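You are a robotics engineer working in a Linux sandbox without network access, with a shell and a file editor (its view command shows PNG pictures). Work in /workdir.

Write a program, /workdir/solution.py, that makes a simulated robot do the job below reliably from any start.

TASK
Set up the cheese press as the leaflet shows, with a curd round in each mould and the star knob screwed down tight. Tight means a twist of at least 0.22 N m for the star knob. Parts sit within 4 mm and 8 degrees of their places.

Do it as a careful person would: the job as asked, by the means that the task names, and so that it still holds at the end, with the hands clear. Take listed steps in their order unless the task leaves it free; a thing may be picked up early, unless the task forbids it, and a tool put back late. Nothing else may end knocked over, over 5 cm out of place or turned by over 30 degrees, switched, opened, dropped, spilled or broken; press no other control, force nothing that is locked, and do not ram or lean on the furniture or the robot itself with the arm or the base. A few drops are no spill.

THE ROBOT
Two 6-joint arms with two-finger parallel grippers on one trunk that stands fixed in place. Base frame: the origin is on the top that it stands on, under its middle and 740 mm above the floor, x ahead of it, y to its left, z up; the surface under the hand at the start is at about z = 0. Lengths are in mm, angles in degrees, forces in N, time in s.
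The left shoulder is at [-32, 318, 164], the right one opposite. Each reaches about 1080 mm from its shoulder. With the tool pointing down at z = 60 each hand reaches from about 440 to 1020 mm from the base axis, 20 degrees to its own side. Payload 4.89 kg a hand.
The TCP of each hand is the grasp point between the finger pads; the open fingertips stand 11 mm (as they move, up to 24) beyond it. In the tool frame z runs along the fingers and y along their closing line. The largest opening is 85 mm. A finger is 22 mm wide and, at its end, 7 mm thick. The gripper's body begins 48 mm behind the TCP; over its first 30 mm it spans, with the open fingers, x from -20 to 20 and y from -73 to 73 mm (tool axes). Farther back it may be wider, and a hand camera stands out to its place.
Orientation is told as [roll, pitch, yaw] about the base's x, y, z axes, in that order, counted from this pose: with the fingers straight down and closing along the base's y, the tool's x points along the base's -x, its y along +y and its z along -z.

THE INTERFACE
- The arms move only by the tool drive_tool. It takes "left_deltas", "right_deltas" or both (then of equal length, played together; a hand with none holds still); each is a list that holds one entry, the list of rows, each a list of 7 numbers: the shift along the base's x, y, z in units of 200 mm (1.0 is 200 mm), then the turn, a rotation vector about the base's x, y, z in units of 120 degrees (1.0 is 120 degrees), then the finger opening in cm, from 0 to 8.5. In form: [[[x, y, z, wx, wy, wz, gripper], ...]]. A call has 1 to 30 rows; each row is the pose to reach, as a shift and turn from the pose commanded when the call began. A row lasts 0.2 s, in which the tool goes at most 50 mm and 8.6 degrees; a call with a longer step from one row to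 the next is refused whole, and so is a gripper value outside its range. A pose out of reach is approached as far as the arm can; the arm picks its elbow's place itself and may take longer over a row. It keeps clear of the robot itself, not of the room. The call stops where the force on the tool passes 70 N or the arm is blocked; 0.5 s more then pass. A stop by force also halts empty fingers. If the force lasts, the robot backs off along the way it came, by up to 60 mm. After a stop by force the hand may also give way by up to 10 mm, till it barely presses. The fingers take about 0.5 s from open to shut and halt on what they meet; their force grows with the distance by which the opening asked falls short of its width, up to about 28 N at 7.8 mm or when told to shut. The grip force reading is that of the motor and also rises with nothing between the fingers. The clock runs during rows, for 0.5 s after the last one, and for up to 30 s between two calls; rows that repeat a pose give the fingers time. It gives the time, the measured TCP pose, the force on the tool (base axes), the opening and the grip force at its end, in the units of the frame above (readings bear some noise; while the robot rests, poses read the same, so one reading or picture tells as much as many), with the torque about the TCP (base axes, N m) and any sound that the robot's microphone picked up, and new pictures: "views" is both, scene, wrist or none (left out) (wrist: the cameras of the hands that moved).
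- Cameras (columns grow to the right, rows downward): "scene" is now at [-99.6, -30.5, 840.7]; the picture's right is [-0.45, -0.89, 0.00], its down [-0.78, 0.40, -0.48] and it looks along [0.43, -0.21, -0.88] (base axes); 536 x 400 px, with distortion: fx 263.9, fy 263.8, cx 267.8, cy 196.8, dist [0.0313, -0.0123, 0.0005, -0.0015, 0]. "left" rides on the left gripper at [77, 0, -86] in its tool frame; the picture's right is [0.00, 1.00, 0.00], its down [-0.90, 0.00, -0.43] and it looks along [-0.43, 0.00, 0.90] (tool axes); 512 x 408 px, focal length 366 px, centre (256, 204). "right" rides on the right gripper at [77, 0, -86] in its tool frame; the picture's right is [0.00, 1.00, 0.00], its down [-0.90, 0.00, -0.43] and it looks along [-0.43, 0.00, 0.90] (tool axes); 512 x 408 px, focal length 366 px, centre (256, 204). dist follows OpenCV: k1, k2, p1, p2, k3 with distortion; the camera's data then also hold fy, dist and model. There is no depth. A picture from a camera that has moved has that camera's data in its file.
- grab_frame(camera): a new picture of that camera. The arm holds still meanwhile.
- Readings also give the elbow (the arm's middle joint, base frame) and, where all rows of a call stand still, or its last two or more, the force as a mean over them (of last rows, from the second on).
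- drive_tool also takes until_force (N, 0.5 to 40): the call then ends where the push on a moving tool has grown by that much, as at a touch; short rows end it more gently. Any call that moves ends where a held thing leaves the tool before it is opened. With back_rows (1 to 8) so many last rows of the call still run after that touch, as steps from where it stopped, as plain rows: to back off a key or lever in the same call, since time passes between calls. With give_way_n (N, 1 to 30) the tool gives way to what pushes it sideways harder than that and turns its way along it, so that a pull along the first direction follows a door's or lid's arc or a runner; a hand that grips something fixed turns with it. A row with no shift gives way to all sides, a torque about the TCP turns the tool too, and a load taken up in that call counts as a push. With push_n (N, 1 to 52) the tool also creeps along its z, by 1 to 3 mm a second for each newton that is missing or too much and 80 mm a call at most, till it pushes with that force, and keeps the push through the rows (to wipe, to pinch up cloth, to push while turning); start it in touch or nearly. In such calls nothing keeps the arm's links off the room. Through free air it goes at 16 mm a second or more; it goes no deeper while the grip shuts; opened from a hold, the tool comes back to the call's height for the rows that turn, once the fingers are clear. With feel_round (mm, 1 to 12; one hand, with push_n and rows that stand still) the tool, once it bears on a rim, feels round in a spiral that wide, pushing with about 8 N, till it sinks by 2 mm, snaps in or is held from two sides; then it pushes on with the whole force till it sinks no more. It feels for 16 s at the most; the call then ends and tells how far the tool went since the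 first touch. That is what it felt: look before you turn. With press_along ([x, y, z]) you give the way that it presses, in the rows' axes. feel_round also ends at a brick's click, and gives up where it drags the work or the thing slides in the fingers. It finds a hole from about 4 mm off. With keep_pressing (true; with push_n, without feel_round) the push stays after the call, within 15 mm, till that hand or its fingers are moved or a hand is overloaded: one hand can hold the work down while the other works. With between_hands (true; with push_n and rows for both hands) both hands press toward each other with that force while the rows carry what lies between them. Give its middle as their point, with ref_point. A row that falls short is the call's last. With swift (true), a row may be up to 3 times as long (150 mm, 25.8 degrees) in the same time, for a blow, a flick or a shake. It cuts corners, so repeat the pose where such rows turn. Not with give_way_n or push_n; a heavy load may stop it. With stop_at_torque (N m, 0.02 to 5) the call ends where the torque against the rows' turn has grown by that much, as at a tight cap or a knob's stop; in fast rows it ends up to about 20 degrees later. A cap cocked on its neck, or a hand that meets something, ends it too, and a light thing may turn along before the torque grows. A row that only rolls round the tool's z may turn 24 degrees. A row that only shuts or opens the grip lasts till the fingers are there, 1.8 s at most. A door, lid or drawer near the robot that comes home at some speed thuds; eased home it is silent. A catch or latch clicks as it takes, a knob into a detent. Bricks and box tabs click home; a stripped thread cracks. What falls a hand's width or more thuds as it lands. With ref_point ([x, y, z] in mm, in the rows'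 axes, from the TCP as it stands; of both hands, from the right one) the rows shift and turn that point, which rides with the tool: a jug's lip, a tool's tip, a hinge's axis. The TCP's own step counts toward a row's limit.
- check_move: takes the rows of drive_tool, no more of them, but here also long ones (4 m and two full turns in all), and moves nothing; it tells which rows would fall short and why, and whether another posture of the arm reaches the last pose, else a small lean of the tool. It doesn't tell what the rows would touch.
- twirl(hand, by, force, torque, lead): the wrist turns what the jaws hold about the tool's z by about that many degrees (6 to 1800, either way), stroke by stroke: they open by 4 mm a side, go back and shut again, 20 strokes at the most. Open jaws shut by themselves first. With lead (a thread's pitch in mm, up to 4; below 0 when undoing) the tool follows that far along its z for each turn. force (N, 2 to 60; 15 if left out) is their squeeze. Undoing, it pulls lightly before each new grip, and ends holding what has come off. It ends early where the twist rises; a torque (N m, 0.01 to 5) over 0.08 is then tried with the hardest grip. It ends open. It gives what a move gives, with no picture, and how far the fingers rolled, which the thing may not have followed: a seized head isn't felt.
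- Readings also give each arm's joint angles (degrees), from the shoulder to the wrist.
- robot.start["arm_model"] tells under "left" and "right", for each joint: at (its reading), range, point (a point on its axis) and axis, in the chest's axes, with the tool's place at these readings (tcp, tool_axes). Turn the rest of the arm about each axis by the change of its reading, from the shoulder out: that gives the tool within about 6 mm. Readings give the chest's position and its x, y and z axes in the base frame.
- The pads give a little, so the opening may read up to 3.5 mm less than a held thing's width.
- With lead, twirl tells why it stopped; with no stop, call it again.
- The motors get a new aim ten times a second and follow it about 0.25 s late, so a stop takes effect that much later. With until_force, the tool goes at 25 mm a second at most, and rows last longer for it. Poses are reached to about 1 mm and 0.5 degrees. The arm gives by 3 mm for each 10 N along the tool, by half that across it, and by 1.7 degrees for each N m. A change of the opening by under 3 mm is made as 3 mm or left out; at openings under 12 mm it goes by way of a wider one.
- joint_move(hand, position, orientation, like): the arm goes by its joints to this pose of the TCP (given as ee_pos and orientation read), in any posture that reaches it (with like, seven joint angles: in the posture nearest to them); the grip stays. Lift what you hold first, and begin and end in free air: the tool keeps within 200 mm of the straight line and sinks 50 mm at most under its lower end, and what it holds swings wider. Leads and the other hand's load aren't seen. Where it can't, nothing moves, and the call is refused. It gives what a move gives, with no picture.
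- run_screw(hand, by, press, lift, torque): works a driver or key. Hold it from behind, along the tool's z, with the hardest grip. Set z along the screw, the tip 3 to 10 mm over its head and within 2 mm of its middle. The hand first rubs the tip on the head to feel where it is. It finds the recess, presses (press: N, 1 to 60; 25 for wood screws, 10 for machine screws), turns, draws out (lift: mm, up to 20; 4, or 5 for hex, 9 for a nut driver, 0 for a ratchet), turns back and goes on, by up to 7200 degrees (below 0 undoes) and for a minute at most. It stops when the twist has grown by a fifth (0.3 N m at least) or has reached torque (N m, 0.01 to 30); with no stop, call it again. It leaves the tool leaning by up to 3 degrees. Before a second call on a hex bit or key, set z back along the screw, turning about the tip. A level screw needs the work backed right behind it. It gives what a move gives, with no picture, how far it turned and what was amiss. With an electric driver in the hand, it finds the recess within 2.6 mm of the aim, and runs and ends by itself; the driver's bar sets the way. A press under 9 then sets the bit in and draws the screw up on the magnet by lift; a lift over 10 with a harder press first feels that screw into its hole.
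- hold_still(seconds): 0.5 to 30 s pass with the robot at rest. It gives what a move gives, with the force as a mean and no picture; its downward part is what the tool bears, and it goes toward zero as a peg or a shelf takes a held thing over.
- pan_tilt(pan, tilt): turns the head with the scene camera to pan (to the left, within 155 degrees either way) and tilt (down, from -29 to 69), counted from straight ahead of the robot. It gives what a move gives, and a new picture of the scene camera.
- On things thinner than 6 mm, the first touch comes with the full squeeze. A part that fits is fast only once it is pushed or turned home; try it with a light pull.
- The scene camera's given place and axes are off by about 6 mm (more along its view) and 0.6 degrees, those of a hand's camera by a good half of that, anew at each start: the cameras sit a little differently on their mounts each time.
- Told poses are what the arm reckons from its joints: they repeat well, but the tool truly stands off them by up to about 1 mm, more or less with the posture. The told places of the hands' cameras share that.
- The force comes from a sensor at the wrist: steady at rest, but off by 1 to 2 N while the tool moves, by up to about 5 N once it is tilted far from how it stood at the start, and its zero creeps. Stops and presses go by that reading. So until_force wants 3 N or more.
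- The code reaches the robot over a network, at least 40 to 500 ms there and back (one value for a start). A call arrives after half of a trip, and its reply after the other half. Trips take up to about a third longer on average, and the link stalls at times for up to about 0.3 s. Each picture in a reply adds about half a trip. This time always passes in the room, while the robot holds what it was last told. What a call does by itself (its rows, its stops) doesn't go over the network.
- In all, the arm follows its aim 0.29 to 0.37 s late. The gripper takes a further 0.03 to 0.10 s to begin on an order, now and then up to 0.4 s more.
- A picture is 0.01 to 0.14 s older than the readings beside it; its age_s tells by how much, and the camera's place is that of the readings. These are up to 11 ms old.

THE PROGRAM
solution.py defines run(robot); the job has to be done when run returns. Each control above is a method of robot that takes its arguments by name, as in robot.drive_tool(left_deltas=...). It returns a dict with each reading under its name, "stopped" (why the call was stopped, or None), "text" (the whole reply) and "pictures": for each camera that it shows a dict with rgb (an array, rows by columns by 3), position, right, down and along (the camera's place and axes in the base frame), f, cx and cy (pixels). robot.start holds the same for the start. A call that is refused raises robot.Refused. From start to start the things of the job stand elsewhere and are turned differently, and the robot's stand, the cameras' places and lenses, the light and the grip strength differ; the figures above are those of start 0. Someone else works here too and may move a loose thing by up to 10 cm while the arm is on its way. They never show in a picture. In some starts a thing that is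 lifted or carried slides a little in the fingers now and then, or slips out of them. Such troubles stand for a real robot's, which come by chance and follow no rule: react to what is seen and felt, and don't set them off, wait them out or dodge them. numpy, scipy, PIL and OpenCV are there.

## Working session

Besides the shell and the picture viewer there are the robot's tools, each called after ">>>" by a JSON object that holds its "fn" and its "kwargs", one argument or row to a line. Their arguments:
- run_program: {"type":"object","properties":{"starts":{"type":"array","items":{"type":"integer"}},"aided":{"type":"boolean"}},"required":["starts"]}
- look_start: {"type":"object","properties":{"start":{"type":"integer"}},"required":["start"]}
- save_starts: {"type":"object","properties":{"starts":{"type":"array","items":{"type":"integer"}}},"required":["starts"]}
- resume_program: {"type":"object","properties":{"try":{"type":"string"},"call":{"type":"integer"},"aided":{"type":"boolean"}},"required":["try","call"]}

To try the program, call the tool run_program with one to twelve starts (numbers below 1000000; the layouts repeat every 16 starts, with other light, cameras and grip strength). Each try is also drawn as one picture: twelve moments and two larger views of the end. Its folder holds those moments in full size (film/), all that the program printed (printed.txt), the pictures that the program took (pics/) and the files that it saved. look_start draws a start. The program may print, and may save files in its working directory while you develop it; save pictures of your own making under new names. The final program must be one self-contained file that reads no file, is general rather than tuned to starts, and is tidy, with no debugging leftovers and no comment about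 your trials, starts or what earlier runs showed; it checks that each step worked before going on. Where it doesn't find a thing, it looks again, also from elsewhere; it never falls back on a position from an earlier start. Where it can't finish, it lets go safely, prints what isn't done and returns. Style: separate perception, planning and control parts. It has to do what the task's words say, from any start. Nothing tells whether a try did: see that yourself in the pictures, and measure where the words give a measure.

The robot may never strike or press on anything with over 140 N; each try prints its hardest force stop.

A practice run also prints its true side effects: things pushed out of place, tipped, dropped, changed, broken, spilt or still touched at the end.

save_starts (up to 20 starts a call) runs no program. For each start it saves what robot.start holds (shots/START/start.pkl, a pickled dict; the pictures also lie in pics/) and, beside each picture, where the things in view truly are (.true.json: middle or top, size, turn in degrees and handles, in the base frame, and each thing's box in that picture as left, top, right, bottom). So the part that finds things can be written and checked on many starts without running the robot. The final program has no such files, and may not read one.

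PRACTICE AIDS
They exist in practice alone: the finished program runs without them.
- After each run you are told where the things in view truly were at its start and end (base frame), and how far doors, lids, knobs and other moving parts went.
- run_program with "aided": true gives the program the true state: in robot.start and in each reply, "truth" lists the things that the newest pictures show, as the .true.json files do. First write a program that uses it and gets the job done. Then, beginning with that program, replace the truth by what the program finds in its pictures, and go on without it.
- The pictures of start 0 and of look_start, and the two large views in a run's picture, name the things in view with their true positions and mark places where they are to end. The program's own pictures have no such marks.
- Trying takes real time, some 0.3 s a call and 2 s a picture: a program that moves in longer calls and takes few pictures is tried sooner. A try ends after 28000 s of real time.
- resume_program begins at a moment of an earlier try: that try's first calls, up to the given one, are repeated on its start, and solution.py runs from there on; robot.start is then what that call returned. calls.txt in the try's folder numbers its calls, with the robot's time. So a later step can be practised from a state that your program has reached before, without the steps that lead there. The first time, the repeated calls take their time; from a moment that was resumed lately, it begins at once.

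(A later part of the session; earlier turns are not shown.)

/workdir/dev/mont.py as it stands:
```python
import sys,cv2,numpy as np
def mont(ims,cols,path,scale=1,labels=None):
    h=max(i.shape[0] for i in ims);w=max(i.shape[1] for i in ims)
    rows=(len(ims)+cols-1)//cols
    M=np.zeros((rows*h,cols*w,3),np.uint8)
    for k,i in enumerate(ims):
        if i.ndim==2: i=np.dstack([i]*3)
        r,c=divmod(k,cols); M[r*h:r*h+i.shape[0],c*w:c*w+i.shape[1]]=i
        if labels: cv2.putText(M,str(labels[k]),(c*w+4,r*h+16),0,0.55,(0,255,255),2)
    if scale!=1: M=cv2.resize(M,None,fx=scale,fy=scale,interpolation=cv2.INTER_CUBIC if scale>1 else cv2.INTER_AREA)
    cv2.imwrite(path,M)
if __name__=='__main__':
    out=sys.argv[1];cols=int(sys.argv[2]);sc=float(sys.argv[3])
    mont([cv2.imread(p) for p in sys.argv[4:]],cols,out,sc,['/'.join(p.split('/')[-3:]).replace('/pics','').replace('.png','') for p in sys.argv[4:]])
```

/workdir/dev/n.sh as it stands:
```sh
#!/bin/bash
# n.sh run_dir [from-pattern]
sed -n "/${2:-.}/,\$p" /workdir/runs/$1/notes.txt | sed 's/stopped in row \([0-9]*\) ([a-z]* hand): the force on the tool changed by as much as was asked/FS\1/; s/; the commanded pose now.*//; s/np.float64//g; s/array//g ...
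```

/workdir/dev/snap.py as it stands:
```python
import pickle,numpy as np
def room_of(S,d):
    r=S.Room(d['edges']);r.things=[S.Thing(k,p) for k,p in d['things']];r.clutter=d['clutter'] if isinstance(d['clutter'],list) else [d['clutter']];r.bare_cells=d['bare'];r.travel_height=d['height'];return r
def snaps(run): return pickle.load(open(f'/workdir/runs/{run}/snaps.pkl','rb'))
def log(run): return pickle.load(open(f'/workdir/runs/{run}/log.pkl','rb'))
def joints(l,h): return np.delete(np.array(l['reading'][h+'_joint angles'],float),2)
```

```bash
cd /workdir; ls runs/046_start70 runs/046_start70/film; ls runs | grep -E "start(6|22|38|54|70)$"; grep -n "guide base\|hover pan\|plan pan\|rest " runs/0{43_start54,46_start70}/notes.txt runs/*_start38/notes.txt runs/*_start6/notes.txt 2>/dev/null | cut -c1-170 | head -60
```

```text
runs/046_start70:
calls.txt
film
film.png
log.pkl
notes.txt
pics
printed.txt
snaps.pkl
solution.py

runs/046_start70/film:
00_0s.png
01_21s.png
02_52s.png
03_108s.png
04_140s.png
05_210s.png
06_269s.png
07_366s.png
08_456s.png
09_601s.png
10_744s.png
11_1001s.png
010_start6
021_start6
037_start38
040_start38
043_start54
046_start70
runs/043_start54/notes.txt:2:61@177 rest right [-144.   -5.   40.   35.   90.  120.] -79
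runs/043_start54/notes.txt:4:74@204 plan pan left 0 0 26 41
runs/043_start54/notes.txt:6:76@209 hover pan 1.3 [  15.2 -300.9   -0.3] 0.0
runs/043_start54/notes.txt:18:93@237 plan pan left -15 0 2 43
runs/043_start54/notes.txt:20:96@245 hover pan 0.8 [  34.2 -266.2   -0. ] 0.0
runs/043_start54/notes.txt:82:157@365 rest left [   0.    -5.    40.    35.    90.  -117.3] -40
runs/043_start54/notes.txt:149:225@483 rest right [16.  -5.  40.  35.  90.  79.9] -63
runs/043_start54/notes.txt:150:226@486 rest right [32.  -5.  40.  35.  90.  79.5] 24
runs/043_start54/notes.txt:189:266@551 rest left [   0.   -5.   40.   35.   90. -120.] -83
runs/046_start70/notes.txt:4:64@201 rest right [128.  -5.  40.  35.  90. 120.] -89
runs/046_start70/notes.txt:6:79@240 plan pan left 0 0 27 43
runs/046_start70/notes.txt:8:81@245 hover pan 2.2 [  13.9 -300.3   -0.8] 0.0
runs/046_start70/notes.txt:20:98@277 plan pan left 0 0 10 56
runs/046_start70/notes.txt:22:100@283 hover pan 0.7 [  34.4 -266.2    0.1] 0.0
runs/046_start70/notes.txt:27:106@296 rest right [-144.    -5.    40.    35.    90.   119.8] 32
runs/046_start70/notes.txt:28:106@296 PRINT A rest was left out: there is no free way for the right arm.
runs/046_start70/notes.txt:29:106@296 rest right [160.   -5.   40.   35.   90.  119.8] 32
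runs/046_start70/notes.txt:31:109@329 guide base 0.69 [ 3.7  3.4 -0.1]
runs/046_start70/notes.txt:82:159@441 rest left [  0.  -5.  40.  35.  90. 120.] -83
runs/046_start70/notes.txt:152:229@588 rest right [16.  -5.  40.  35.  90.  67.7] -68
runs/046_start70/notes.txt:153:230@593 rest right [ 16.  -22.   62.   40.   90.   67.9] 25
runs/046_start70/notes.txt:160:239@613 rest right [16.  -5.  40.  35.  90.  67.8] -2
runs/046_start70/notes.txt:180:261@657 guide base 0.81 [-0.1 -0.6 -0.1]
runs/046_start70/notes.txt:195:271@676 rest left [ 0.  -5.  40.  35.  90.  15.5] -83
runs/046_start70/notes.txt:203:282@704 guide base 0.81 [0.7 2.2 0.4]
runs/046_start70/notes.txt:223:302@740 guide base 0.85 [-0.  -0.5  0.3]
runs/046_start70/notes.txt:246:323@776 guide base 0.84 [-0.3  0.1  0.2]
runs/037_start38/notes.txt:3:60@171 rest right [-144.   -5.   40.   35.   90.  120.] -81
runs/037_start38/notes.txt:5:73@199 plan pan left 0 0 27 44
runs/037_start38/notes.txt:7:75@203 hover pan 2.2 [  12.8 -299.1   -0.1] 0.0
runs/037_start38/notes.txt:19:92@229 plan pan left 0 0 15 51
runs/037_start38/notes.txt:21:95@238 hover pan 0.7 [  28.4 -271.9    0.2] 0.0
runs/037_start38/notes.txt:30:118@276 plan pan left 0 0 30 61
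runs/037_start38/notes.txt:32:120@282 hover pan 1.2 [ -18.  -271.     0.3] 0.0
runs/037_start38/notes.txt:89:179@399 rest left [  0.   -5.   40.   35.   90.  -26.2] -46
runs/037_start38/notes.txt:156:248@526 rest right [  16.    -5.    40.    35.    90.  -100.6] -66
runs/037_start38/notes.txt:157:249@530 rest right [  32.    -5.    40.    35.    90.  -100.2] 24
runs/037_start38/notes.txt:198:289@602 rest left [ 0.  -5.  40.  35.  90.  17.3] -82
runs/040_start38/notes.txt:7:109@270 plan pan left 0 0 30 60
runs/040_start38/notes.txt:9:112@278 hover pan 2.9 [ -40.7 -219.3    0.2] 0.0
runs/040_start38/notes.txt:14:118@288 rest right [112.   -5.   40.   35.   90.  119.8] 43
runs/040_start38/notes.txt:15:118@288 PRINT A rest was left out: there is no free way for the right arm.
runs/040_start38/notes.txt:16:118@288 rest right [128.   -5.   40.   35.   90.  119.8] 43
runs/040_start38/notes.txt:17:118@288 PRINT A rest was left out: there is no free way for the right arm.
runs/040_start38/notes.txt:18:118@288 rest right [128.  -22.   62.   40.   90.  119.8] 43
runs/040_start38/notes.txt:19:118@288 PRINT A rest was left out: there is no free way for the right arm.
runs/021_start6/notes.txt:1:42@105 rest left [  0.  -5.  40.  35.  90. 120.] -72
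runs/021_start6/notes.txt:2:51@130 rest right [   0.    -5.    40.    35.    90.  -111.1] 38
runs/021_start6/notes.txt:7:138@439 rest left [   0.   -5.   40.   35.   90. -120.] -80
runs/021_start6/notes.txt:8:163@526 rest right [-144.   -5.   40.   35.   90.  120.] -79
runs/021_start6/notes.txt:10:176@556 plan pan left 0 0 27 42
runs/021_start6/notes.txt:12:179@567 hover pan 1.8 [  13.5 -301.1   -0.8] 0.0
runs/021_start6/notes.txt:23:198@599 plan pan left 0 0 15 52
runs/021_start6/notes.txt:25:200@605 hover pan 3.8 [  30.  -263.     0.6] 0.0
runs/021_start6/notes.txt:30:206@618 rest right [160.  -5.  40.  35.  90. 120.] 41
runs/021_start6/notes.txt:31:206@618 PRINT A rest was left out: there is no free way for the right arm.
runs/021_start6/notes.txt:32:206@618 rest right [160. -22.  62.  40.  90. 120.] 41
runs/021_start6/notes.txt:33:206@618 PRINT A rest was left out: there is no free way for the right arm.
runs/021_start6/notes.txt:34:206@618 rest right [160. -24.  90.  66.  90. 120.] 41
runs/021_start6/notes.txt:35:206@618 PRINT A rest was left out: there is no free way for the right arm.
```

```bash
cd /workdir; sed -n 76,100p runs/046_start70/calls.txt | cut -c1-200; ls runs/046_start70/pics | sed -n 1,200p | tr '\n' ' ' | cut -c1-1500; dev/n.sh 043_start54 "STEP" 170 | head -24;  dev/n.sh 037_start38 "STEP" 170 | head -34; dev/n.sh 021_start6 "STEP" 170 | head -24
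```

```text
76 236.3 s drive_tool
77 236.7 s grab_frame
78 239.9 s drive_tool
79 240.2 s grab_frame
80 245.1 s drive_tool
81 245.4 s grab_frame
82 247.2 s drive_tool
83 254.3 s drive_tool
84 255.8 s drive_tool
85 256.1 s grab_frame
86 257.8 s drive_tool
87 260.3 s drive_tool
88 261.6 s drive_tool
89 261.9 s grab_frame
90 265.6 s drive_tool
91 268.8 s drive_tool
92 269.2 s grab_frame
93 271.7 s drive_tool
94 272.0 s grab_frame
95 274.5 s drive_tool
96 274.8 s grab_frame
97 276.9 s drive_tool
98 277.3 s grab_frame
99 283.4 s drive_tool
100 283.8 s grab_frame
000_left.json 000_left.png 000_right.json 000_right.png 000_scene.json 000_scene.png 003_scene.json 003_scene.png 004_scene.json 004_scene.png 006_left.json 006_left.png 009_left.json 009_left.png 013_left.json 013_left.png 016_left.json 016_left.png 018_left.json 018_left.png 021_left.json 021_left.png 024_left.json 024_left.png 026_left.json 026_left.png 029_left.json 029_left.png 031_left.json 031_left.png 034_left.json 034_left.png 037_left.json 037_left.png 040_left.json 040_left.png 043_left.json 043_left.png 045_left.json 045_left.png 049_left.json 049_left.png 051_left.json 051_left.png 058_left.json 058_left.png 060_right.json 060_right.png 063_right.json 063_right.png 065_right.json 065_right.png 068_right.json 068_right.png 071_right.json 071_right.png 073_right.json 073_right.png 075_right.json 075_right.png 078_right.json 078_right.png 080_right.json 080_right.png 082_right.json 082_right.png 089_left.json 089_left.png 091_left.json 091_left.png 093_left.json 093_left.png 095_left.json 095_left.png 098_left.json 098_left.png 100_left.json 100_left.png 102_left.json 102_left.png 107_left.json 107_left.png 111_left.json 111_left.png 115_left.json 115_left.png 117_left.json 117_left.png 119_left.json 119_left.png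 121_left.json 121_left.png 124_left.json 124_left.png 127_left.json 127_left.png 130_left.json 130_left.png 134_left.json 134_left.png 137_left.json 137_left.png 145_left.json 145_left.png 147_left.json 147_left.png 151_left.json 151_left.png 154_left.json 
74@204 STEP pan
74@204 plan pan left 0 0 26 41
76@209 locate pan [[0.9, 0.9]]
76@209 hover pan 1.3 [15.2 -300.9 -0.3] 0.0
80@218 down 0.77 [-0.4 0.1 1.2]
81@220 grip {} z 30.7 F [0.2, 0.3, -0.3] T [-0.12, 0.02, 0.0] w 2.9 24.2 
82@222 play {} z 135.4 F [-0.2, 0.1, -0.3] T [0.01, -0.04, -0.01] w 0.0 22.3 stopped in row 8 (left hand): the held thing left the tool; the commanded pose is now the mea
82@222 PRINT Setback: the left arm was stopped: stopped in row 8 (left hand): the held thing left the tool; the commanded pose is now the measured one.
84@223 held [0.14, 0.03, 0.14, 0.04] 80 0.14 [0.2 1. -0. ] [0. 0. -0.4] 0.0
85@228 grip {} z 152.8 F [-0.2, -0.2, -1.0] T [0.03, -0.05, 0.0] w 7.9 0.0 
85@228 PRINT Setback: the pan has slipped out of the fingers.
93@237 locate pan [[0.89, 0.89]]
93@237 find 150.0 left 4 []
93@237 plan pan left -15 0 2 43
96@245 locate pan [[0.87, 0.87]]
96@245 hover pan 0.8 [34.2 -266.2 -0. ] 0.0
99@252 down 0.75 [-0.4 -0.4 1. ]
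100@254 grip {} z 31.6 F [-0.5, 0.2, 0.2] T [-0.08, 0.22, -0.06] w 2.9 24.1 
102@256 held [0.24, 0.16, 0.32, 0.32] 44 0.54 [4. 0.3 6. ] [0.1 10.1 -0. ] 3.1
104@264 held [0.57, 0.59, 0.57, 0.59] 30 0.6 [-1. -1.2 0.8] [0.5 0.5 0.6] 3.1
104@264 guides [0.75] [([2.1, 1.9, -0. ])]
107@268 held [0.67, 0.59, 0.67, 0.59] 6 0.67 [0.1 0.1 -0.1] [0.1 0. 0.1] 3.1
109@272 lowered 147.0 0.2
110@275 lowered 10.0 98.5
73@199 STEP pan
73@199 plan pan left 0 0 27 44
75@203 locate pan [[0.87, 0.87]]
75@203 hover pan 2.2 [12.8 -299.1 -0.1] 0.0
79@212 down 0.78 [-0.3 0.4 1.6]
80@214 grip {} z 30.1 F [0.1, 0.2, 0.1] T [0.02, 0.01, -0.01] w 2.8 19.5 
81@216 play {} z 126.2 F [-0.3, 0.3, -0.1] T [-0.05, -0.05, -0.02] w 0.0 19.1 stopped in row 8 (left hand): the held thing left the tool; the commanded pose is now the me
81@216 PRINT Setback: the left arm was stopped: stopped in row 8 (left hand): the held thing left the tool; the commanded pose is now the measured one.
83@217 held [0.14, 0.02] 16 0.14 [0.6 -0.6 0. ] [0. -0. 0.2] 0.0
84@219 grip {} z 153.4 F [-0.2, 0.3, -0.1] T [-0.04, -0.04, -0.04] w 8.1 0.0 
84@219 PRINT Setback: the pan has slipped out of the fingers.
92@229 locate pan [[0.89, 0.89]]
92@229 find 150.0 left 4 []
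92@229 plan pan left 0 0 15 51
95@238 locate pan [[0.83, 0.83]]
95@238 hover pan 0.7 [28.4 -271.9 0.2] 0.0
98@246 down 0.87 [-0.2 -0.6 1.1]
99@248 grip {} z 30.8 F [-0.2, 0.8, 1.5] T [0.03, -0.2, 0.04] w 2.8 19.3 
101@250 held [0.16, 0.07] 16 0.16 [0.5 0.4 -0. ] [0. 0. 0.2] 3.1
102@252 grip {} z 152.9 F [-0.5, 0.6, -0.6] T [-0.07, -0.06, -0.03] w 8.1 0.0 
102@252 PRINT Setback: the pan has slipped out of the fingers.
118@276 locate pan [[0.85, 0.85]]
118@276 find 150.0 left 8 []
118@276 plan pan left 0 0 30 61
120@282 locate pan [[0.87, 0.87]]
120@282 hover pan 1.2 [-18. -271. 0.3] 0.0
123@290 down 0.83 [0.2 0. 1.1]
124@291 grip {} z 30.4 F [0.3, 0.6, 0.1] T [-0.04, 0.13, 0.02] w 2.8 19.5 
126@293 held [0.75, 0.69] 2 0.75 [0.4 -0.9 0. ] [0. -0. -0.4] 2.8
128@298 held [0.46, 0.58] 2 0.58 [1.6 0.7 -0.3] [-1.5 1.1 -0.1] 2.8
128@298 guides [0.89] [([0.7, 1. , -0.1])]
131@302 held [0.69, 0.61] 2 0.69 [0.1 -0.4 -0. ] [0. -0. 0.2] 2.8
133@307 lowered 147.0 -0.5
134@313 lowered 10.0 -0.0
176@556 STEP pan
176@556 plan pan left 0 0 27 42
179@567 locate pan [[0.88, 0.88]]
179@567 hover pan 1.8 [13.5 -301.1 -0.8] 0.0
183@577 down 0.7 [0.4 -0. 1.5]
184@579 grip {} z 30.1 F [-0.1, -0.1, 4.6] T [0.11, -0.05, 0.04] w 2.7 18.6 
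185@581 play {} z 134.8 F [-0.1, -0.4, -0.6] T [0.07, -0.03, -0.01] w 0.0 18.1 stopped in row 8 (left hand): the held thing left the tool; the commanded pose is now the m
185@581 PRINT Setback: the left arm was stopped: stopped in row 8 (left hand): the held thing left the tool; the commanded pose is now the measured one.
187@583 held [0.15, 0.05] 16 0.15 [-0.5 -0.5 0. ] [0. -0. -0.3] 0.0
188@585 grip {} z 152.5 F [-0.1, -0.6, -0.8] T [0.09, -0.02, -0.02] w 8.1 0.1 
188@585 PRINT Setback: the pan has slipped out of the fingers.
198@599 find 150.0 left 5 []
198@599 plan pan left 0 0 15 52
200@605 locate pan [[0.93, 0.93]]
200@605 hover pan 3.8 [30. -263. 0.6] 0.0
203@614 down 0.87 [-0.1 -0.3 1. ]
204@616 grip {} z 30.7 F [0.0, 0.0, -0.4] T [0.0, 0.0, 0.01] w 2.7 18.8 
206@618 held [0.81, 0.69] 2 0.81 [-0.1 1.2 0.1] [0. -0. 0.] 2.7
206@618 rest right [160. -5. 40. 35. 90. 120.] 41
206@618 PRINT A rest was left out: there is no free way for the right arm.
206@618 rest right [160. -22. 62. 40. 90. 120.] 41
206@618 PRINT A rest was left out: there is no free way for the right arm.
206@618 rest right [160. -24. 90. 66. 90. 120.] 41
206@618 PRINT A rest was left out: there is no free way for the right arm.
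```

View /workdir/runs/046_start70/film/06_269s.png

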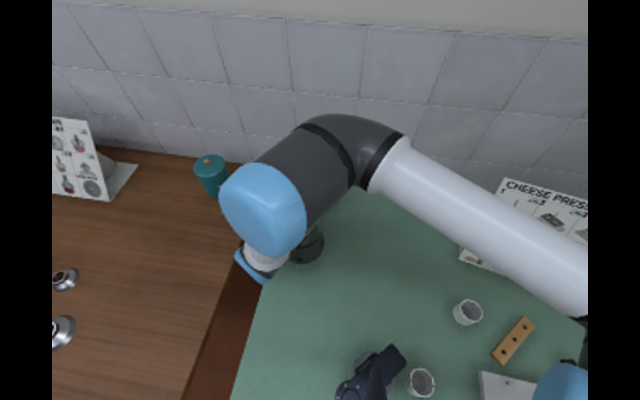

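```bash
cd /workdir; cat dev/v.py | head -30; python3 dev/v.py 046_start70:81,85,89,92,94,96,98,100 2>&1 | tail -3; dev/n.sh 040_start38 "STEP" 170 | head -12
```

```text
import sys;sys.path.insert(0,'/workdir/dev')
import snap,cv2,numpy as np
from mont import mont
ims=[]
for a in sys.argv[1:]:
    run,ns=a.split(':');L={l['n']:l for l in snap.log(run)}
    for n in ns.split(','):
        p=list(L[int(n)]['picture'].values())[0];im=cv2.imdecode(p['rgb'],1)[...,::-1].copy()
        cv2.putText(im,f'{run} {n}',(5,15),0,0.5,(0,0,255),1);ims.append(im)
mont(ims,3,'/workdir/view/a.png',1.0)
None STEP pan
101@250 held [0.17, 0.06, 0.18, 0.07] 54 0.36 [26.5 0.4 22.9] [-0.3 54.7 -0.1] 3.1
104@257 held [0.47, 0.45, 0.52, 0.57] 4 0.57 [-2.2 -2.6 5.6] [1.4 0.9 -0.4] 3.1
108@268 grip {} z 49.4 F [-0.3, 1.0, -1.0] T [0.03, 0.02, 0.15] w 8.1 0.1 
109@270 plan pan left 0 0 30 60
112@278 locate pan [[0.85, 0.85]]
112@278 hover pan 2.9 [-40.7 -219.3 0.2] 0.0
115@285 down 0.77 [-0.1 0.4 1.3]
116@286 grip {} z 30.7 F [-0.3, 0.7, 2.7] T [-0.12, 0.02, -0.05] w 2.8 19.6 
118@288 held [0.51, 0.66, 0.54, 0.69] 4 0.69 [0.3 0.6 -1.1] [0.1 0.4 0. ] 2.8
118@288 rest right [112. -5. 40. 35. 90. 119.8] 43
118@288 PRINT A rest was left out: there is no free way for the right arm.
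```

View /workdir/view/a.png

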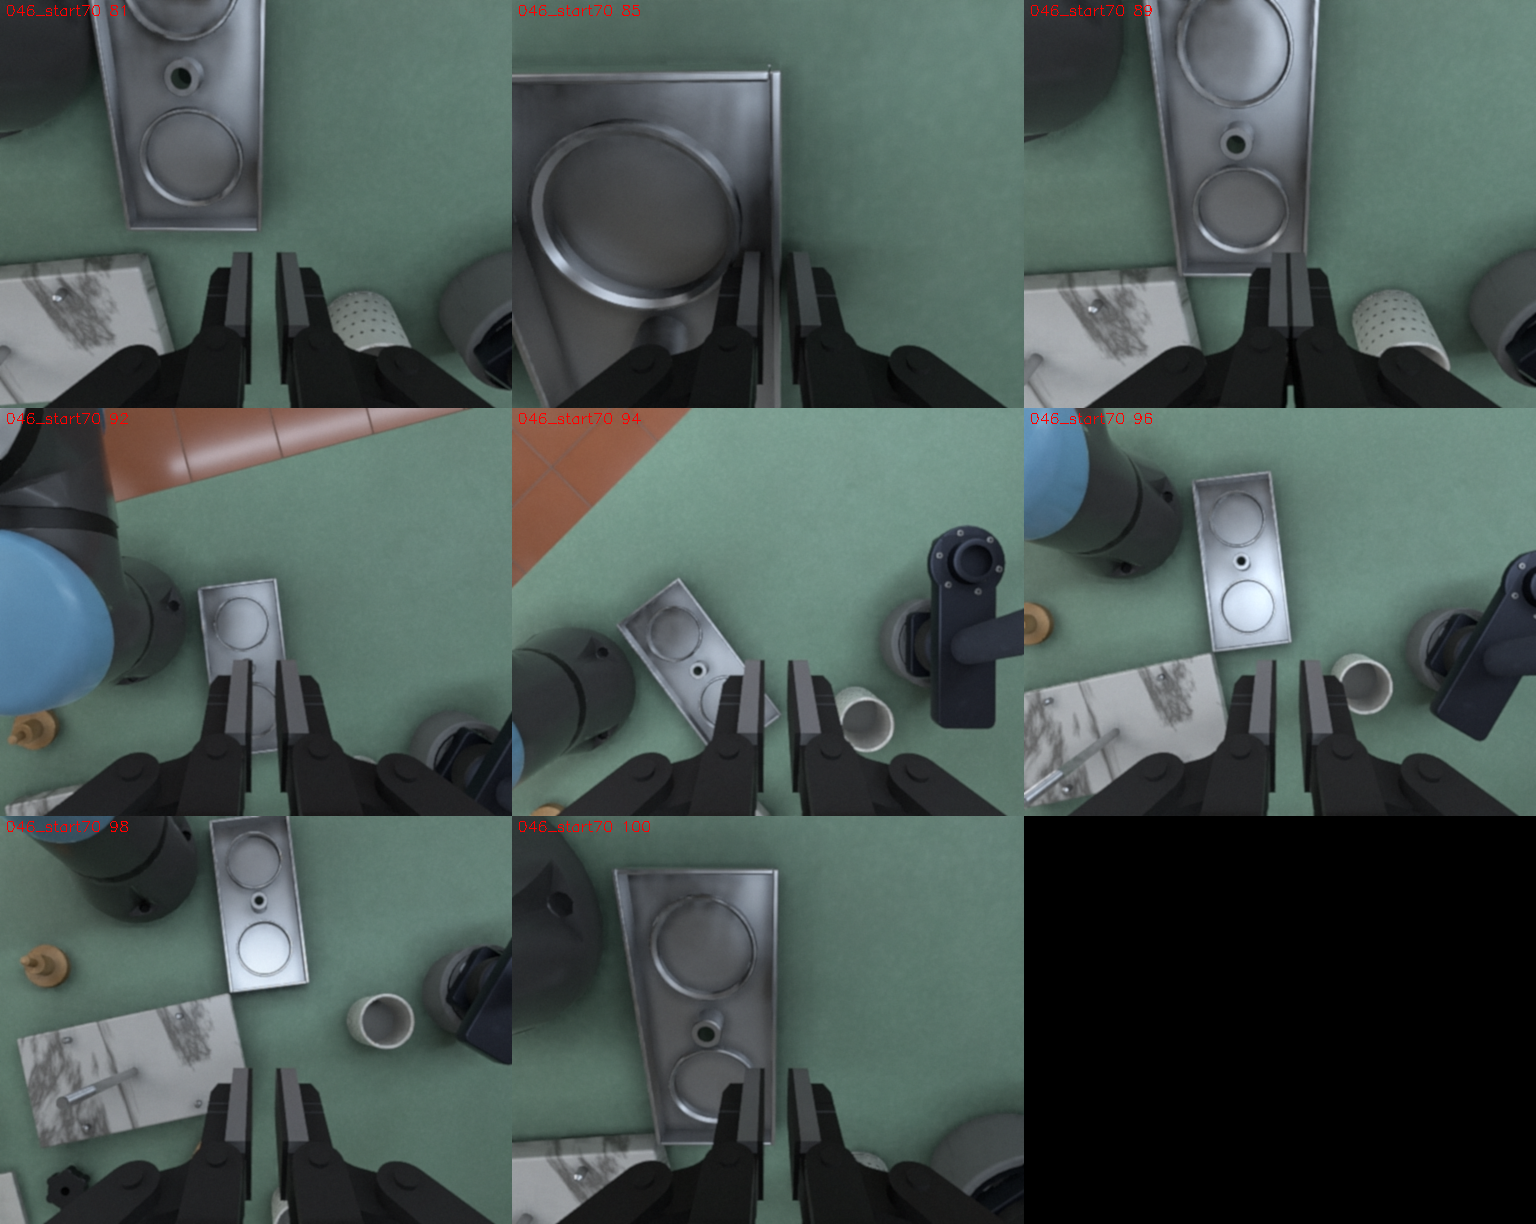

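```bash
cd /workdir; cat dev/src/20_kin.py dev/src/25_room.py; cat dev/snap.py
```

```text
# =============================================================================
# PLANNING: arm kinematics and clearances
# =============================================================================

FOOT = {"left": np.array([60.0, 420.0, 164.0]), "right": np.array([60.0, -420.0, 164.0])}
SIDE = {"left": -1.0, "right": 1.0}
UPPER_ARM, FOREARM, WRIST_ASIDE, WRIST_AHEAD, WRIST_TO_TCP = 425.0, 392.0, 134.0, 100.0, 242.1
JOINT_LOW = np.array([-167.0, -92.0, 8.0, -63.0, 15.0, -172.0])
JOINT_HIGH = np.array([167.0, 109.0, 162.5, 270.0, 165.0, 172.0])


def arm_skeleton(hand, joints):
    """Joint centres, link directions and the tool pose for rows of six joint angles."""
    q = np.radians(np.atleast_2d(joints))
    side = SIDE[hand]
    cos, sin = np.cos(q[:, :1] * side), np.sin(q[:, :1] * side)
    ahead = np.hstack([cos, sin, 0 * cos])
    aside = side * np.hstack([-sin, cos, 0 * cos])
    lean, bend = q[:, 1:2], q[:, 1:2] + q[:, 2:3]
    pitch = bend - q[:, 3:4]
    elbow = FOOT[hand] + UPPER_ARM * (ahead * np.sin(lean) + UP * np.cos(lean))
    wrist = elbow + FOREARM * (ahead * np.sin(bend) + UP * np.cos(bend))
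    out = ahead * np.cos(pitch) - UP * np.sin(pitch)
    back = ahead * np.sin(pitch) + UP * np.cos(pitch)
    z = aside * np.cos(q[:, 4:5]) - back * np.sin(q[:, 4:5])
    roll = side * q[:, 5:6]
    x = -out * np.cos(roll) - np.cross(z, out) * np.sin(roll)
    knuckle = wrist + WRIST_ASIDE * aside + WRIST_AHEAD * out
    tool = np.tile(np.eye(4), (len(q), 1, 1))
    tool[:, :3, :] = np.stack([x, np.cross(z, x), z, knuckle + WRIST_TO_TCP * z], axis=-1)
    return SimpleNamespace(aside=aside, elbow=elbow, wrist=wrist, out=out, knuckle=knuckle, tool=tool)


def tool_poses(hand, joints):
    return arm_skeleton(hand, joints).tool


def joint_angles(hand, tools):
    """Elbow-up joint angles for tool poses; rows of NaN where a pose is out of reach."""
    tools = np.reshape(tools, (-1, 4, 4))
    side = SIDE[hand]
    x, z = tools[:, :3, 0], tools[:, :3, 2]
    knuckle = tools[:, :3, 3] - WRIST_TO_TCP * z - FOOT[hand]
    with np.errstate(invalid="ignore", divide="ignore"):
        heading = np.arctan2(knuckle[:, 1], knuckle[:, 0])
        heading -= side * np.arcsin(WRIST_ASIDE / np.hypot(knuckle[:, 0], knuckle[:, 1]))
        ahead = np.stack([np.cos(heading), np.sin(heading), 0 * heading], axis=1)
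        aside = side * np.cross(UP, ahead)
        swing = np.arccos(np.clip(dot(z, aside), -1, 1))
        pitch = np.arctan2(-dot(z, ahead), -z[:, 2])
        out = ahead * np.cos(pitch)[:, None] - UP * np.sin(pitch)[:, None]
        wrist = knuckle - WRIST_AHEAD * out
        reach, height = dot(wrist, ahead), wrist[:, 2]
        elbow = np.arccos((reach ** 2 + height ** 2 - UPPER_ARM ** 2 - FOREARM ** 2) / (2 * UPPER_ARM * FOREARM))
        lean = np.arctan2(reach, height) - np.arctan2(FOREARM * np.sin(elbow), UPPER_ARM + FOREARM * np.cos(elbow))
        roll = np.arctan2(-dot(x, np.cross(z, out)), -dot(x, out))
        q = np.degrees(np.stack([side * heading, lean, elbow, lean + elbow - pitch, swing, side * roll], axis=1))
        q[:, 0] = wrapped(q[:, 0])
        q[~within_limits(q, 0.0)] = np.nan
    return q


def within_limits(joints, spare=3.0):
    return ((joints >= JOINT_LOW + spare) & (joints <= JOINT_HIGH - spare)).all(axis=-1)


def arm_capsules(hand, joints, opening=WIDE_OPEN, load=None):
    """Both ends and the radii of capsules round an arm: seven for its links, then those of its hand and load."""
    s = arm_skeleton(hand, joints)
    foot = np.broadcast_to(FOOT[hand], s.elbow.shape)
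    links = [(foot - 140 * UP, foot + 20 * UP, 66),
             (foot + 38 * s.aside, foot + 158 * s.aside, 61),
             (foot + 138 * s.aside, s.elbow + 138 * s.aside, 52),
             (s.elbow + 27 * s.aside, s.elbow + 150 * s.aside, 58),
             (s.elbow + 7 * s.aside, s.wrist + 7 * s.aside, 40),
             (s.wrist - 13 * s.aside, s.wrist + 127 * s.aside, 41),
             (s.knuckle - 110 * s.out, s.knuckle + 10 * s.out, 41)]
    half = opening / 2
    carried = [((0, 0, -262), (0, 0, -110), 42), ((0, -50, -70), (0, 50, -70), 24),
               ((0, -half - 12, -32), (0, half + 12, -32), 21), ((0, -half, 8), (0, half, 8), 16),
               ((35, 0, -116), (81, 0, -99), 21), ((-42, 0, -110), (-42, 0, -92), 22)]
    for one, other, radius in carried + ([load.capsule()] if load else []):
        links.append((moved(s.tool, np.array(one, float)), moved(s.tool, np.array(other, float)), radius))
    ones, others, radii = zip(*links)
    return np.stack(ones, axis=1), np.stack(others, axis=1), np.array(radii, float)


def segment_gaps(a0, a1, b0, b1):
    """Shortest distances between two sets of line segments."""
    u, v, w = a1 - a0, b1 - b0, a0 - b0
    uu, uv, vv, uw, vw = dot(u, u) + 1e-9, dot(u, v), dot(v, v) + 1e-9, dot(u, w), dot(v, w)
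    s = np.clip((uv * vw - vv * uw) / (uu * vv - uv ** 2 + 1e-6), 0, 1)
    t = np.clip((uv * s + vw) / vv, 0, 1)
    s = np.clip((uv * t - uw) / uu, 0, 1)
    return np.linalg.norm(w + s[..., None] * u - t[..., None] * v, axis=-1)


def capsule_gaps(first, second):
    """Per row, the least gap between any capsule of the first set and any of the second."""
    (a0, a1, ra), (b0, b1, rb) = first, second
    gaps = segment_gaps(a0[..., :, None, :], a1[..., :, None, :], b0[..., None, :, :], b1[..., None, :, :])
    return (gaps - ra[:, None] - rb[None, :]).min(axis=(-2, -1))


def some(capsules, which):
    return capsules[0][..., which, :], capsules[1][..., which, :], capsules[2][which]


def spheres(capsules):
    """Centres and radii of spheres that fill capsules."""
    ones, others, radii = capsules
    counts = np.ceil(np.linalg.norm(ones[0] - others[0], axis=-1) / (0.8 * radii)).astype(int) + 1
    which = np.repeat(np.arange(len(radii)), counts)
    shares = np.concatenate([np.linspace(0, 1, count) for count in counts])[:, None]
    return ones[:, which] + shares * (others - ones)[:, which], radii[which]


def body_gaps(hand, arm):
    """Per row, the least gap of an arm's capsules to each other and to the other arm's foot."""
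    other_foot = some(arm_capsules(OTHER[hand], np.zeros(6)), slice(0, 1))
    return np.min([capsule_gaps(some(arm, slice(6, None)), some(arm, slice(0, 3))),
                   capsule_gaps(some(arm, slice(8, None)), some(arm, slice(4, 5))),
                   capsule_gaps(some(arm, slice(3, None)), other_foot)], axis=0)


def arm_gaps(hand, joints, other_arm):
    """Per row of joints, the gap between that arm, less its foot, and the other arm in any of its postures."""
    ones, others, radii = some(arm_capsules(hand, joints), slice(1, None))
    return capsule_gaps((ones[:, None], others[:, None], radii), some(other_arm, slice(1, None))).min(axis=1)
# =============================================================================
# PLANNING: the room, and routes through it
# =============================================================================



HIGH_TRAVEL, LOW_TRAVEL = 290.0, 70.0


class Room:
    """What is known of the surroundings: the table's edges, the things on it and other clutter."""

    def __init__(self, edges):
        self.edges = edges
        self.things, self.mistakes = [], []
        self.clutter = [self.far_strip()]
        self.bare_cells = np.zeros((0, 2))
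        self.travel_height = HIGH_TRAVEL

    def far_strip(self):
        """Points over the table's far side. Tall things are assumed there until the table has been mapped."""
        far = np.argmin(self.edges[:, 2] + np.roll(self.edges[:, 2], 2) - self.edges[:, 0])
        points = at_height(lattice(*[np.arange(-1300.0, 1301.0, 20.0)] * 2), CLUTTER_HEIGHT)
        insets = self.within_edges(points)
        return points[(insets.min(axis=1) > 0) & (insets[:, far] < 230)]

    def add(self, thing):
        """Enters a thing, in place of any clutter that it accounts for."""
        self.things.append(thing)
        self.clutter = [heap for heap in self.clutter if np.linalg.norm((heap.mean(axis=0) - thing.middle)[:2]) > 40
                        or thing.kind == "leaflet"]

    def trust(self, thing):
        """How much a sighting counts, given how often such a thing turned out not to be at that place."""
        return 0.6 ** sum(mistake.kind == thing.kind and np.linalg.norm(mistake.middle - thing.middle) < 40
                          for mistake in self.mistakes)

    def all(self, kind):
        return [thing for thing in self.things if thing.kind == kind]

    def obstacles(self, without=()):
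        points = [thing.points() for thing in self.things if thing not in without]
        return cKDTree(np.vstack([*points, *self.clutter, MAST_SKIN]))

    def within_edges(self, points):
        return self.edges[:, 2] - points[..., :2] @ self.edges[:, :2].T

    def wall_gaps(self, points):
        """A wall is assumed at each edge of the table; behind the robot it is assumed farther out."""
        return (self.within_edges(points) + 300 * (self.edges[:, 0] < -0.3)).min(axis=-1)

    def floor(self, points):
        """The least height for free travel; beyond the table there may be furniture."""
        return np.where(self.within_edges(points).min(axis=-1) > -60, self.travel_height, HIGH_TRAVEL)


class Space:
    """Where one arm may go. Its methods give margins in mm; below zero a posture is ruled out."""

    def __init__(self, room, hand, without=(), other_joints=None):
        self.room, self.hand = room, hand
        self.obstacles = room.obstacles(without)
        self.other_arm = None if other_joints is None else arm_capsules(OTHER[hand], other_joints)

    def margins(self, arm, bulky, own_gap=22.0):
        """Margins of an arm's capsules, of which only the bulky ones are compared with things on the table."""
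        centres, radii = spheres(some(arm, slice(1, None)))
        margins = [body_gaps(self.hand, arm) - own_gap, capsule_gaps(some(arm, slice(2, None)), MAST_CAPSULES) - 14,
                   (self.room.wall_gaps(centres) - radii).min(axis=1) - 35]
        if self.other_arm is not None:
            margins.append(capsule_gaps(some(arm, slice(1, None)), self.other_arm) - 32)
        centres, radii = spheres(some(arm, bulky))
        gaps = self.obstacles.query(centres, distance_upper_bound=120.0)[0] - radii
        margins += [gaps.min(axis=1) - 10, (centres[..., 2] - radii).min(axis=1) - 15]
        return np.min(margins, axis=0).clip(None, 30)

    def travel_margins(self, joints, opening=WIDE_OPEN, load=None):
        """Margins for moving freely, well above the loose things."""
        joints = np.atleast_2d(joints)
        reachable = np.isfinite(joints).all(axis=1)
        arm = arm_capsules(self.hand, np.nan_to_num(joints), opening, load)
        ones, others, radii = some(arm, slice(4, None))
        heights = np.min([ends[..., 2] - radii - self.room.floor(ends) for ends in (ones, others)], axis=(0, 2))
        return np.where(reachable, np.minimum(self.margins(arm, slice(1, None)), heights), -1e3)

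    def way_margins(self, joints, opening, load=None):
        """Margins of straight ways, given as rows of postures, that lead from among the things up into free air."""
        arm = arm_capsules(self.hand, np.nan_to_num(joints).reshape(-1, 6))
        margins = self.margins(arm, slice(1, 7), own_gap=16.0).reshape(len(joints), -1).min(axis=1)
        return np.minimum(margins, 30 + 2 * self.travel_margins(joints[:, -1], opening, load).clip(None, 0))

    def hand_gap(self, tools, slabs):
        """The least gap, over some poses, between the hand's true shape and what it could come down on."""
        corners = np.vstack([at_height(outline(slab, 50.0)[0], z) for slab in slabs for z in slab[5:7]])
        gap = 30.0
        for tool in tools:
            lowest = moved(tool, corners)[:, 2].min()
            near = self.obstacles.data[self.obstacles.query_ball_point(moved(tool, -85 * UP), 135.0)]
            near = moved(inverse(tool), near[near[:, 2] > lowest - 0.8])
            gap = slab_distance(near, slabs).min(initial=gap) if lowest > 0.5 else -1.0
            if gap < 0:
                break
        return gap

    def load_gap(self, tools, load):
        """The least gap, over some poses, between what the hand holds and anything else."""
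        points = moved(tools[:, None], load.points())
        return min(30.0, self.obstacles.query(points, distance_upper_bound=30.0)[0].min())

    def thing_gap(self, thing):
        """The gap between a thing and anything else but what it stands on."""
        near = self.obstacles.data[self.obstacles.query_ball_point(thing.middle, 150.0)]
        near = near[near[:, 2] > thing.points()[:, 2].min() + 2]
        return slab_distance(moved(inverse(thing.pose), near), SHAPES[thing.kind]).min(initial=30.0)

    def route(self, start, goal, opening=WIDE_OPEN, load=None, caution=0.0):
        """Postures to pass through in straight joint moves, from one posture to another, with a margin to spare."""
        ends = np.array([start, goal])
        slack = np.minimum(self.travel_margins(ends, opening, load) - caution, 0) - 1

        def free(one, other):
            joints = np.linspace(one, other, int(joint_distance(one, other) / 15) + 2)
            near_end = joint_distance(joints[:, None], ends) < 150
            return (self.travel_margins(joints, opening, load) >= caution + (near_end * slack).min(axis=1)).all()

        if free(start, goal):
            return ends
        random = np.random.default_rng()
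        raised = [joint_angles(self.hand, shift(z=z) @ tool_poses(self.hand, ends)) for z in (50, 100, 170, 250)]
        for count, spread, headings in ((80, 1.0, 0), (0, 0.0, 2), (0, 0.0, 5), (150, 1.5, 3), (400, 2.5, 5)):
            nodes = start + random.uniform(-0.1, 1.1, (count, 1)) * (goal - start)
            folds = folded(np.linspace(start[0], goal[0], headings), np.linspace(start[5], goal[5], min(headings, 3)))
            nodes = np.vstack([nodes + spread * random.normal(size=(count, 4)) @ DETOURS, folds, *raised])
            nodes = nodes[within_limits(nodes, 0.0)]
            nodes = np.vstack([ends, nodes[self.travel_margins(nodes, opening, load) > caution + 4]])
            chain = shortest_chain(nodes, free, patience=100 + 60 * headings)
            if chain is not None:
                return nodes[chain]
        raise Trouble(f"there is no free way for the {self.hand} arm")


FOLDS = ((0, 90), (-12, 100), (-22, 62), (-24, 90), (-35, 115), (-5, 40))
DETOURS = np.array([[25.0, 0, 0, 0, 0, 0], [0, 16, 0, 16, 0, 0], [0, 0, 18, 18, 0, 0], [0, 0, 0, 0, 0, 40]])


def folded(headings, rolls):
    """Postures with the hand drawn in and high, pointing down."""
    return np.reshape([[heading, lean, bend, lean + bend, 90.0, roll]
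                       for heading in headings for roll in rolls for lean, bend in FOLDS], (-1, 6))


def joint_distance(one, other):
    """Roughly how far, in mm, some part of the arm goes between two postures."""
    return np.linalg.norm((one - other) * (13.0, 13.0, 10.0, 6.0, 5.0, 3.0), axis=-1)


def shortest_chain(nodes, free, patience):
    """Indices of a short chain of free steps from the first node to the second; steps are checked on demand."""
    lengths = joint_distance(nodes[:, None], nodes) + 60
    checked = set()
    for _ in range(patience):
        before = dijkstra(lengths, indices=0, return_predecessors=True)[1]
        chain = [1]
        while chain[0] > 0:
            chain.insert(0, before[chain[0]])
        if chain[0] < 0:
            return None
        steps = [step for step in zip(chain, chain[1:]) if step not in checked]
        for one, other in steps:
            if not free(nodes[one], nodes[other]):
                lengths[one, other] = lengths[other, one] = 0
                break
            checked.add((one, other))
        else:
            return chain
    return None
import pickle,numpy as np
def room_of(S,d):
    r=S.Room(d['edges']);r.things=[S.Thing(k,p) for k,p in d['things']];r.clutter=d['clutter'] if isinstance(d['clutter'],list) else [d['clutter']];r.bare_cells=d['bare'];r.travel_height=d['height'];return r
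def snaps(run): return pickle.load(open(f'/workdir/runs/{run}/snaps.pkl','rb'))
def log(run): return pickle.load(open(f'/workdir/runs/{run}/log.pkl','rb'))
def joints(l,h): return np.delete(np.array(l['reading'][h+'_joint angles'],float),2)
```

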